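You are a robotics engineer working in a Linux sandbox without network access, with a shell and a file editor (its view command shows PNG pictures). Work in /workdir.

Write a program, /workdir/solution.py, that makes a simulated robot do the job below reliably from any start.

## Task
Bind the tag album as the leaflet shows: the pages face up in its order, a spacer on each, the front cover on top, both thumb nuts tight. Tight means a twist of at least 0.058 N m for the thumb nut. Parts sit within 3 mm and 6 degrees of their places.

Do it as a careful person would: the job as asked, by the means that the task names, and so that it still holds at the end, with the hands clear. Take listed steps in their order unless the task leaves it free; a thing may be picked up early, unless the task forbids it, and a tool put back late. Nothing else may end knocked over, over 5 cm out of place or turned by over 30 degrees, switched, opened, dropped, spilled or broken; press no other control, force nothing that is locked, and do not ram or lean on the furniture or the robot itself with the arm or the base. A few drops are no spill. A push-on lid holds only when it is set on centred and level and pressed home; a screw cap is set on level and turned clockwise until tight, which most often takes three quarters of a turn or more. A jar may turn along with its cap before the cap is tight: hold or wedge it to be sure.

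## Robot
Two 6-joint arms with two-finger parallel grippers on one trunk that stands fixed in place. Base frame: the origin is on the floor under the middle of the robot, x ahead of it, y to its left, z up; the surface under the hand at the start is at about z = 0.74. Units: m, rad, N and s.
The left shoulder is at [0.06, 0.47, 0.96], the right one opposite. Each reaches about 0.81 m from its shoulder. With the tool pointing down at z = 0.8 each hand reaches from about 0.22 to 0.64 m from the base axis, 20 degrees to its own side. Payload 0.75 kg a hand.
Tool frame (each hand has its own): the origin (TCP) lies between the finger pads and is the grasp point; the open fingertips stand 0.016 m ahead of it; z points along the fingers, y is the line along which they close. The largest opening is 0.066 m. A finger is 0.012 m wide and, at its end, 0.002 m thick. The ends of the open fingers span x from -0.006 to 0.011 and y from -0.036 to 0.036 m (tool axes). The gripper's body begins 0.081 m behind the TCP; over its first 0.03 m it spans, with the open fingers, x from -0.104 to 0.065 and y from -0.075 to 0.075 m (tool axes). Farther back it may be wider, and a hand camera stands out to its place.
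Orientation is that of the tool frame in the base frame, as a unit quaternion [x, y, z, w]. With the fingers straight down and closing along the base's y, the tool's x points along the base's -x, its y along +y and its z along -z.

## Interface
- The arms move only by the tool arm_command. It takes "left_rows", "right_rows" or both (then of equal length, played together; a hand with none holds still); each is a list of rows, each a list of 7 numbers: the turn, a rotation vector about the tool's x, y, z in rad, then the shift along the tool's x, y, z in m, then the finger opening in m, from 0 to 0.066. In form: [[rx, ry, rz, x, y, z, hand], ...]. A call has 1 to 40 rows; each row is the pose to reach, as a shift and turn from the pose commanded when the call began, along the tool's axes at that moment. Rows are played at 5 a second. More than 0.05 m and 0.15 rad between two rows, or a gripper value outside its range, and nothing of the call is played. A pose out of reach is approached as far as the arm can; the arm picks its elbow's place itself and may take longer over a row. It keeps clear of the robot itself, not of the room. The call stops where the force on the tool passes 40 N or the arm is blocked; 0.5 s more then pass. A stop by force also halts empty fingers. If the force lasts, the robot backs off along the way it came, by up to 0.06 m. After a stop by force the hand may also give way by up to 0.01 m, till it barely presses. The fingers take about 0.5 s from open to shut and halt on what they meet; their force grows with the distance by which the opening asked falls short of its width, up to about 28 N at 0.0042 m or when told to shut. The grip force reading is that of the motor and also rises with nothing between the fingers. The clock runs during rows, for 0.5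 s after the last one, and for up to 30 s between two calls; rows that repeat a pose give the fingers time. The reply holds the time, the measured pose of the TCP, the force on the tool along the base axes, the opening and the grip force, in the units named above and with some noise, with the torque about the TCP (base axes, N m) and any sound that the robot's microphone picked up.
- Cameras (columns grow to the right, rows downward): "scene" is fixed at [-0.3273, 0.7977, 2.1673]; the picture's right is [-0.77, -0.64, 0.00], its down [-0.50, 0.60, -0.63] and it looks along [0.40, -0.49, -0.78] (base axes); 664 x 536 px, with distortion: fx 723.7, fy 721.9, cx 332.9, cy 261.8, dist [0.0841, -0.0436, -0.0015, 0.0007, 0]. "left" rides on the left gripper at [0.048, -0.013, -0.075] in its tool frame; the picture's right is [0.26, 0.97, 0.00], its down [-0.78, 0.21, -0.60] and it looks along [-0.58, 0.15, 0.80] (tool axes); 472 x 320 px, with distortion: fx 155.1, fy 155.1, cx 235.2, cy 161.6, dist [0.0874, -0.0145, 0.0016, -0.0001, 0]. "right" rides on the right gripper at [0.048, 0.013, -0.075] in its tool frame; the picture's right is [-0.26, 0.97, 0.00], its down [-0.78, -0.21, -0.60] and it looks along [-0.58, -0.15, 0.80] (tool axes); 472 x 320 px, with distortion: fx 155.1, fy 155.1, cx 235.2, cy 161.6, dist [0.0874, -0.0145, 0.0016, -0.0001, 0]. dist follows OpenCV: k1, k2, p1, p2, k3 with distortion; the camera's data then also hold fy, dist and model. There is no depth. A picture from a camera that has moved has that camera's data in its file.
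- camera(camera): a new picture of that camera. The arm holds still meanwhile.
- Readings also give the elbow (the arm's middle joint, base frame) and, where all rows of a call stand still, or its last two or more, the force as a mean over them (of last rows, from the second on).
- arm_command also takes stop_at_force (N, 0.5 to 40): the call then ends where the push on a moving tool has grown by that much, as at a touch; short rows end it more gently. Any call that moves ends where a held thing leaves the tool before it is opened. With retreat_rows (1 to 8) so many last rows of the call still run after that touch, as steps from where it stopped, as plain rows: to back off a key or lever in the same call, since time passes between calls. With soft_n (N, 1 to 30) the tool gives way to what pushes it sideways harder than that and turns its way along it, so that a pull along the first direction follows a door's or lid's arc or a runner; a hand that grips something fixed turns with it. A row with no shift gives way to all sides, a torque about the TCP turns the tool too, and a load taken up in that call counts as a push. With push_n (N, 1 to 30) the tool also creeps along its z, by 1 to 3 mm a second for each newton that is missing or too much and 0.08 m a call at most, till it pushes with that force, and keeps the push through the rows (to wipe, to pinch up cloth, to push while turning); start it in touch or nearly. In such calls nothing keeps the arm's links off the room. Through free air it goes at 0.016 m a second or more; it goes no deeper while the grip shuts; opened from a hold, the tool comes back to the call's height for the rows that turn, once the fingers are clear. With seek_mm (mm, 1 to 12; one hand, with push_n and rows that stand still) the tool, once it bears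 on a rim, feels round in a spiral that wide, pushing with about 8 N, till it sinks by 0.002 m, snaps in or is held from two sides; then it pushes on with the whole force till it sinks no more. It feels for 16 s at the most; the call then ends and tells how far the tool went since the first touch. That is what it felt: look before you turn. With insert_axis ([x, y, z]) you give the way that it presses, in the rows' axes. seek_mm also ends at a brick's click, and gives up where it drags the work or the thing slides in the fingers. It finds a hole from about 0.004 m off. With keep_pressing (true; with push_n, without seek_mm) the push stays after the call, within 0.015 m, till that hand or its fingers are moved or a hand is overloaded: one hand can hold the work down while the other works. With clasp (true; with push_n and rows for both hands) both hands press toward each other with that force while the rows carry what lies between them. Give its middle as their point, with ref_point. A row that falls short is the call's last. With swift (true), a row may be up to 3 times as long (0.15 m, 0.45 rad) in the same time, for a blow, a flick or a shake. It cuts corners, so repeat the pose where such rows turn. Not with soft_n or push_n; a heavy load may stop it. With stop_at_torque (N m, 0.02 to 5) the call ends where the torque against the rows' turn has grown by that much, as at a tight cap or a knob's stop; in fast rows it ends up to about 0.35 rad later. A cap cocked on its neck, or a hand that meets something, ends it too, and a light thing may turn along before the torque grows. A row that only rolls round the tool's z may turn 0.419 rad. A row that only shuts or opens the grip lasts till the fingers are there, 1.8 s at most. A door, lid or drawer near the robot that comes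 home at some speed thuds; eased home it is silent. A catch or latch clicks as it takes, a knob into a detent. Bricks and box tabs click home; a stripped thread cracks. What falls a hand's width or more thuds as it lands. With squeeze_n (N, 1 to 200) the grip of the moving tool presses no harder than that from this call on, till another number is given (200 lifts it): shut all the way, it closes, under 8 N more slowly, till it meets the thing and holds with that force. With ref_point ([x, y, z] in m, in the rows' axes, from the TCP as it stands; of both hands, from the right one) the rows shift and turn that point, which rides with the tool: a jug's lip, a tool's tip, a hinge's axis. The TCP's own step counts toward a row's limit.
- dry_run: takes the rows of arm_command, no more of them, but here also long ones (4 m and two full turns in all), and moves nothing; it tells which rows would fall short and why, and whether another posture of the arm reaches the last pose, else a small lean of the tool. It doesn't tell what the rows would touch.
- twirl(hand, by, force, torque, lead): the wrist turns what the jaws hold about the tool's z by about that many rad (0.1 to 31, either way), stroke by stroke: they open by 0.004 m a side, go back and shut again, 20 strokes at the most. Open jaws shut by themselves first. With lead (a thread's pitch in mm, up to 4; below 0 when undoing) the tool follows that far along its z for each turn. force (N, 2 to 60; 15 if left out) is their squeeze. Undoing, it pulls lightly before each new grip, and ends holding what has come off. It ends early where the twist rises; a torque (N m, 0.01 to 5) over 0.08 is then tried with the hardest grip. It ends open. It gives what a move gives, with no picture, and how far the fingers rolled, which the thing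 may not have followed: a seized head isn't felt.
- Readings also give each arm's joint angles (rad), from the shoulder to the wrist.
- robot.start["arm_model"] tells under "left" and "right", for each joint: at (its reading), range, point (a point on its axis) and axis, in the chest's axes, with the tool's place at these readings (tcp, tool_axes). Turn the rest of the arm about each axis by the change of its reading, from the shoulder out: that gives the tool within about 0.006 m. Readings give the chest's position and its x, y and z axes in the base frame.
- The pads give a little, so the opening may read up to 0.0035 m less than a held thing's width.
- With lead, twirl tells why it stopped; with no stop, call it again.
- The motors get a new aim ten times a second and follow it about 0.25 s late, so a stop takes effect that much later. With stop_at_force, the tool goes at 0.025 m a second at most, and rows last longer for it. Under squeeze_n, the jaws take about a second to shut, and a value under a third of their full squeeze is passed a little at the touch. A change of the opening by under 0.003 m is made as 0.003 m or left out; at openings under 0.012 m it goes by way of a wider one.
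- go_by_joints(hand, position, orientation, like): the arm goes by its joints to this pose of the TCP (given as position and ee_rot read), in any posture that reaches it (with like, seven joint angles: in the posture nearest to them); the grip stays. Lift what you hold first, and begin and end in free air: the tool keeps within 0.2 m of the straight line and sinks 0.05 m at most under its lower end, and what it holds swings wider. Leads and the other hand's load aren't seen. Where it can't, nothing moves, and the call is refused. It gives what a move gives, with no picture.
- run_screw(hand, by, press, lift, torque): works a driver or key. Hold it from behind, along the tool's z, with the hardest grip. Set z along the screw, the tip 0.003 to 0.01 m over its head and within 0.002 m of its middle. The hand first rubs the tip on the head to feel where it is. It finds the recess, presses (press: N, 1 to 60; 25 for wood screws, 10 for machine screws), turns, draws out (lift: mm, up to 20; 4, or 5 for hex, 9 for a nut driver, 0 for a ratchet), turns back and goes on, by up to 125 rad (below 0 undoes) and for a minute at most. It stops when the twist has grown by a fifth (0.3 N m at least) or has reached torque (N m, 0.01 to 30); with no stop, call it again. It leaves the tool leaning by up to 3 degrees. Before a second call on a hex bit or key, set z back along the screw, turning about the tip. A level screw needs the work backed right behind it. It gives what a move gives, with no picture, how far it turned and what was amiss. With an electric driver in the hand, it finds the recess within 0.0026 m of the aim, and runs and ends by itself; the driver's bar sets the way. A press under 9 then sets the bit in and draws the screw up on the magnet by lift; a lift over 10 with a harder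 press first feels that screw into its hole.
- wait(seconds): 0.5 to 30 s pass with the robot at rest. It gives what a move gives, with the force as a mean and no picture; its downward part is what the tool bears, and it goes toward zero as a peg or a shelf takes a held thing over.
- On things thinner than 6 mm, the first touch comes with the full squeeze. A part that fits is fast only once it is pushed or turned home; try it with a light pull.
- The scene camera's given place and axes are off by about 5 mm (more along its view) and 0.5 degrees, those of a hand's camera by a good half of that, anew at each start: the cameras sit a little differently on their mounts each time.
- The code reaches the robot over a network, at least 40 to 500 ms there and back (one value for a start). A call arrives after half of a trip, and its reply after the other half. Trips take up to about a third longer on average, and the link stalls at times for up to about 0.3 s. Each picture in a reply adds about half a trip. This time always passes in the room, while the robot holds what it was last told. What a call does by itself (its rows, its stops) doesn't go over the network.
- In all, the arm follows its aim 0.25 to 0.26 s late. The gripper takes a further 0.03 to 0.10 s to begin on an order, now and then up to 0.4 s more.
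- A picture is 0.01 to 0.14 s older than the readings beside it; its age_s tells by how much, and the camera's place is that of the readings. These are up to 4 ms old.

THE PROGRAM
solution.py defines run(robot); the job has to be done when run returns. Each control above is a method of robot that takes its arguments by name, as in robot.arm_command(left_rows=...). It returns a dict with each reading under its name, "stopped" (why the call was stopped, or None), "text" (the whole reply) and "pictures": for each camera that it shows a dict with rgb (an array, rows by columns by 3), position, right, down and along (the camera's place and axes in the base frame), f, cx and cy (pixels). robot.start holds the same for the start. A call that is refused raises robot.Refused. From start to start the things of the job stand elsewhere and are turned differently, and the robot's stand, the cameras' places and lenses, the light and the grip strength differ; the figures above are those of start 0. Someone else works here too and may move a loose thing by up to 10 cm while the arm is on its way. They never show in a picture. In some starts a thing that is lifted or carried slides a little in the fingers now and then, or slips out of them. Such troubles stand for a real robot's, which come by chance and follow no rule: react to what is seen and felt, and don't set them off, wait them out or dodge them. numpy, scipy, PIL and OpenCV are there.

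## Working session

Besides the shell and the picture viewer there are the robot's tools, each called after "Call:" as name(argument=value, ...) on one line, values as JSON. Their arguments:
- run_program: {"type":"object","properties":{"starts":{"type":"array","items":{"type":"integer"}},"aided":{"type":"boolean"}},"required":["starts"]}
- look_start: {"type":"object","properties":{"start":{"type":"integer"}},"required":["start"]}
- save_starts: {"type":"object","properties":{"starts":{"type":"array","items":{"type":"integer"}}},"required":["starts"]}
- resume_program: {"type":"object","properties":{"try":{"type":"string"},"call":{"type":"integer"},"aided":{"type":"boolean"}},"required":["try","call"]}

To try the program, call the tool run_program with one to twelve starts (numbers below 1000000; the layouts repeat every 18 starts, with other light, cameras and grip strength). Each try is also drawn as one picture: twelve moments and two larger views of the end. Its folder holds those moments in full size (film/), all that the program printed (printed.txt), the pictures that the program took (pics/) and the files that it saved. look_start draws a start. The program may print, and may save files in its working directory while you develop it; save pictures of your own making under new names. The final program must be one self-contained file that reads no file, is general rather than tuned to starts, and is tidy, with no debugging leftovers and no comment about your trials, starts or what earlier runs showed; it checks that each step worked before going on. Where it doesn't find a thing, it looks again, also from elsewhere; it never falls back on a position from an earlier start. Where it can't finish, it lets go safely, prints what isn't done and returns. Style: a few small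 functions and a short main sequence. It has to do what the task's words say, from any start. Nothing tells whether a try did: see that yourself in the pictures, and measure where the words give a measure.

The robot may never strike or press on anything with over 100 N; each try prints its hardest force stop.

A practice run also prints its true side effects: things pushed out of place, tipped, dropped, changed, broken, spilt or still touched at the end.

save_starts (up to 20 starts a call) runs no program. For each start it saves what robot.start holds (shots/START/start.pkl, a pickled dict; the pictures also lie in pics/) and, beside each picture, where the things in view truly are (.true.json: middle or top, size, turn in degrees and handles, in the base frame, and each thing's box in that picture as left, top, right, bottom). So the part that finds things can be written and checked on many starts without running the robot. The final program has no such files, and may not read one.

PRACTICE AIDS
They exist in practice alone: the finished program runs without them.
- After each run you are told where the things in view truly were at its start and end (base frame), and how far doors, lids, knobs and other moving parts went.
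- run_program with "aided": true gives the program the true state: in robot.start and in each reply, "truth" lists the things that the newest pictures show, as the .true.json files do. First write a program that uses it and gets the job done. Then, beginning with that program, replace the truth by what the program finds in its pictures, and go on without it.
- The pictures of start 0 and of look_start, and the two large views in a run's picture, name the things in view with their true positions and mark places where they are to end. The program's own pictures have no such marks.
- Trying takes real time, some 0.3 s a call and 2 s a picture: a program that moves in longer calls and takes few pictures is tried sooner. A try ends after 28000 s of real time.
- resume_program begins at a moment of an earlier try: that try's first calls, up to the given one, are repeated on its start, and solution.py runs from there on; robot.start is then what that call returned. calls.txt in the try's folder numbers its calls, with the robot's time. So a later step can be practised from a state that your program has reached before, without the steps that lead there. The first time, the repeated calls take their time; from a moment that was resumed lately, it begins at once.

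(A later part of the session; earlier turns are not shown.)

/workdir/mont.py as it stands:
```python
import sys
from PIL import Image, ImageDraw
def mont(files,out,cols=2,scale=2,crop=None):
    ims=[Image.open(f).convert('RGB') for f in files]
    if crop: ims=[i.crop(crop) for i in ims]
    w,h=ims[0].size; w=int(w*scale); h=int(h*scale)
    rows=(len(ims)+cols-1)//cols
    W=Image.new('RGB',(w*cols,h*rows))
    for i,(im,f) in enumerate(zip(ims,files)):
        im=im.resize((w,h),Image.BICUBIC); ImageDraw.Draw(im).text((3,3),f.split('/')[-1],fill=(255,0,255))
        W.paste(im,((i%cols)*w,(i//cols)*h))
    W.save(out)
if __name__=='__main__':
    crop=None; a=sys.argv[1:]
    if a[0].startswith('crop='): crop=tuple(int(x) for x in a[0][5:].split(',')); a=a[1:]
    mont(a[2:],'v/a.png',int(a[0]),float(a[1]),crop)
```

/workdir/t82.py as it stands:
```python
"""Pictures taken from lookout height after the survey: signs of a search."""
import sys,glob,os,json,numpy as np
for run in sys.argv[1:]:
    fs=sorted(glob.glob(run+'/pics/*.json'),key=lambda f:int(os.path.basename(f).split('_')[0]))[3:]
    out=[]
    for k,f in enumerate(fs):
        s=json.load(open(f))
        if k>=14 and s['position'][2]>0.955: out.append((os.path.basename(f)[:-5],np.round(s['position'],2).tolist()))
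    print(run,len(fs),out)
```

```bash
cd /workdir; cmp solution.py final_067.py && cmp solution.py runs/067_start829/solution.py && echo "solution.py is the tested file"; echo "printed:"; cat runs/067_*/printed.txt; python3 t82.py runs/067_* | tee v/s.txt; python3 - <<'E'
import glob,os,re
from mont import mont
fs=[]
for l in open('v/s.txt'):
    run=l.split()[0]; a=sorted(glob.glob(run+'/pics/*.png'),key=lambda f:int(os.path.basename(f).split('_')[0]))
    last=-99
    for n in re.findall(r"'(\d+)_",l):
        i=[int(os.path.basename(f).split('_')[0]) for f in a].index(int(n))
        if i-last>3: fs+=a[i-3:i+1]
        last=i
print(len(fs))
mont(fs[:28] or ['runs/067_start829/film.png'],'v/a.png',4 if fs else 1,0.75)
E
```

```text
solution.py is the tested file
printed:
runs/067_start820 196 [('068_left', [0.36, 0.06, 0.97])]
runs/067_start821 186 []
runs/067_start822 181 []
runs/067_start823 174 []
runs/067_start824 179 []
runs/067_start825 188 [('632_right', [0.46, -0.19, 0.98])]
runs/067_start826 215 [('385_right', [0.4, -0.26, 0.99]), ('501_left', [0.38, 0.33, 0.98]), ('639_right', [0.47, -0.14, 0.99]), ('655_right', [0.41, -0.16, 0.99])]
runs/067_start827 199 [('206_right', [0.26, -0.19, 0.99])]
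runs/067_start828 194 []
runs/067_start829 189 [('610_right', [0.46, -0.12, 0.99])]
32
```

View /workdir/v/a.png

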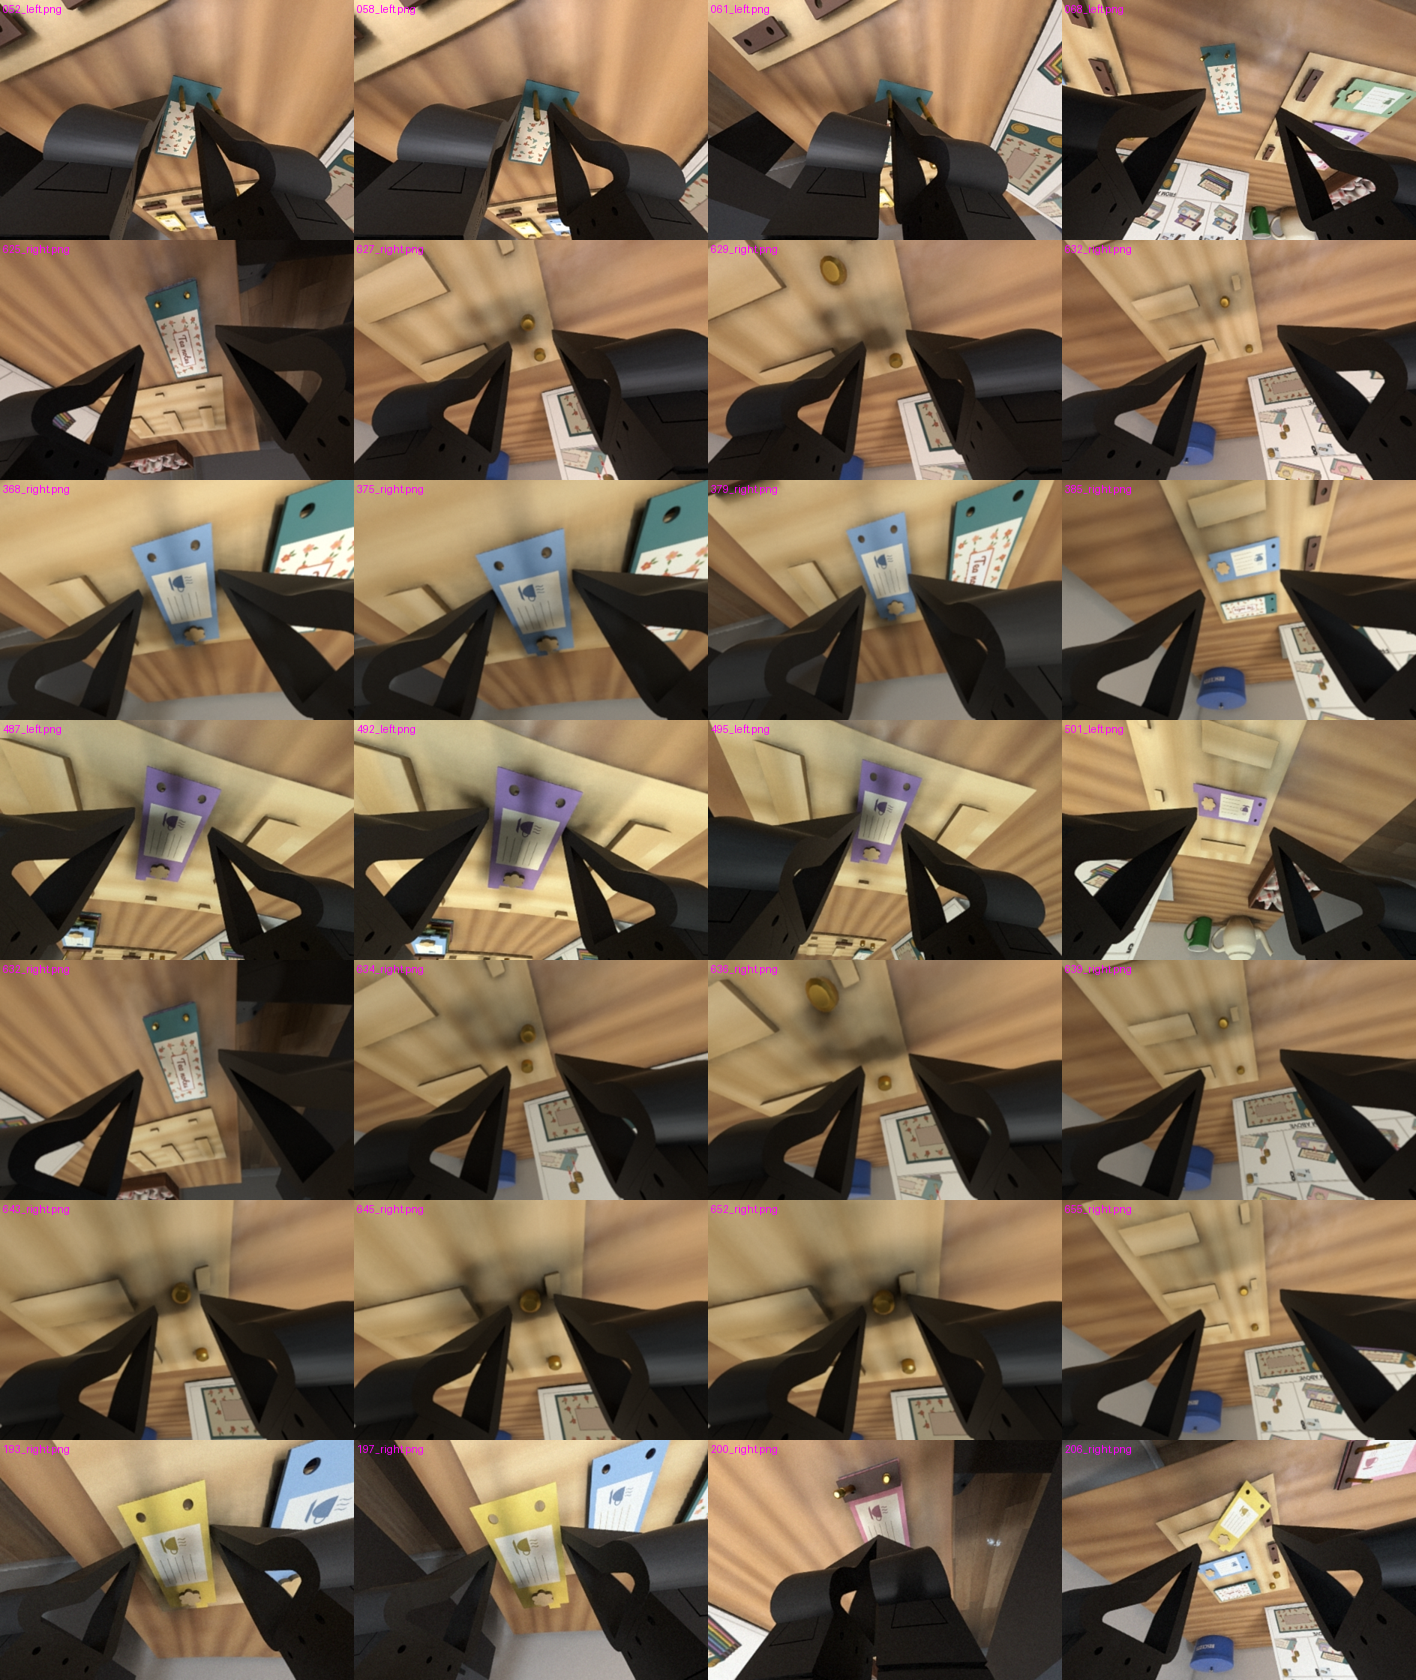

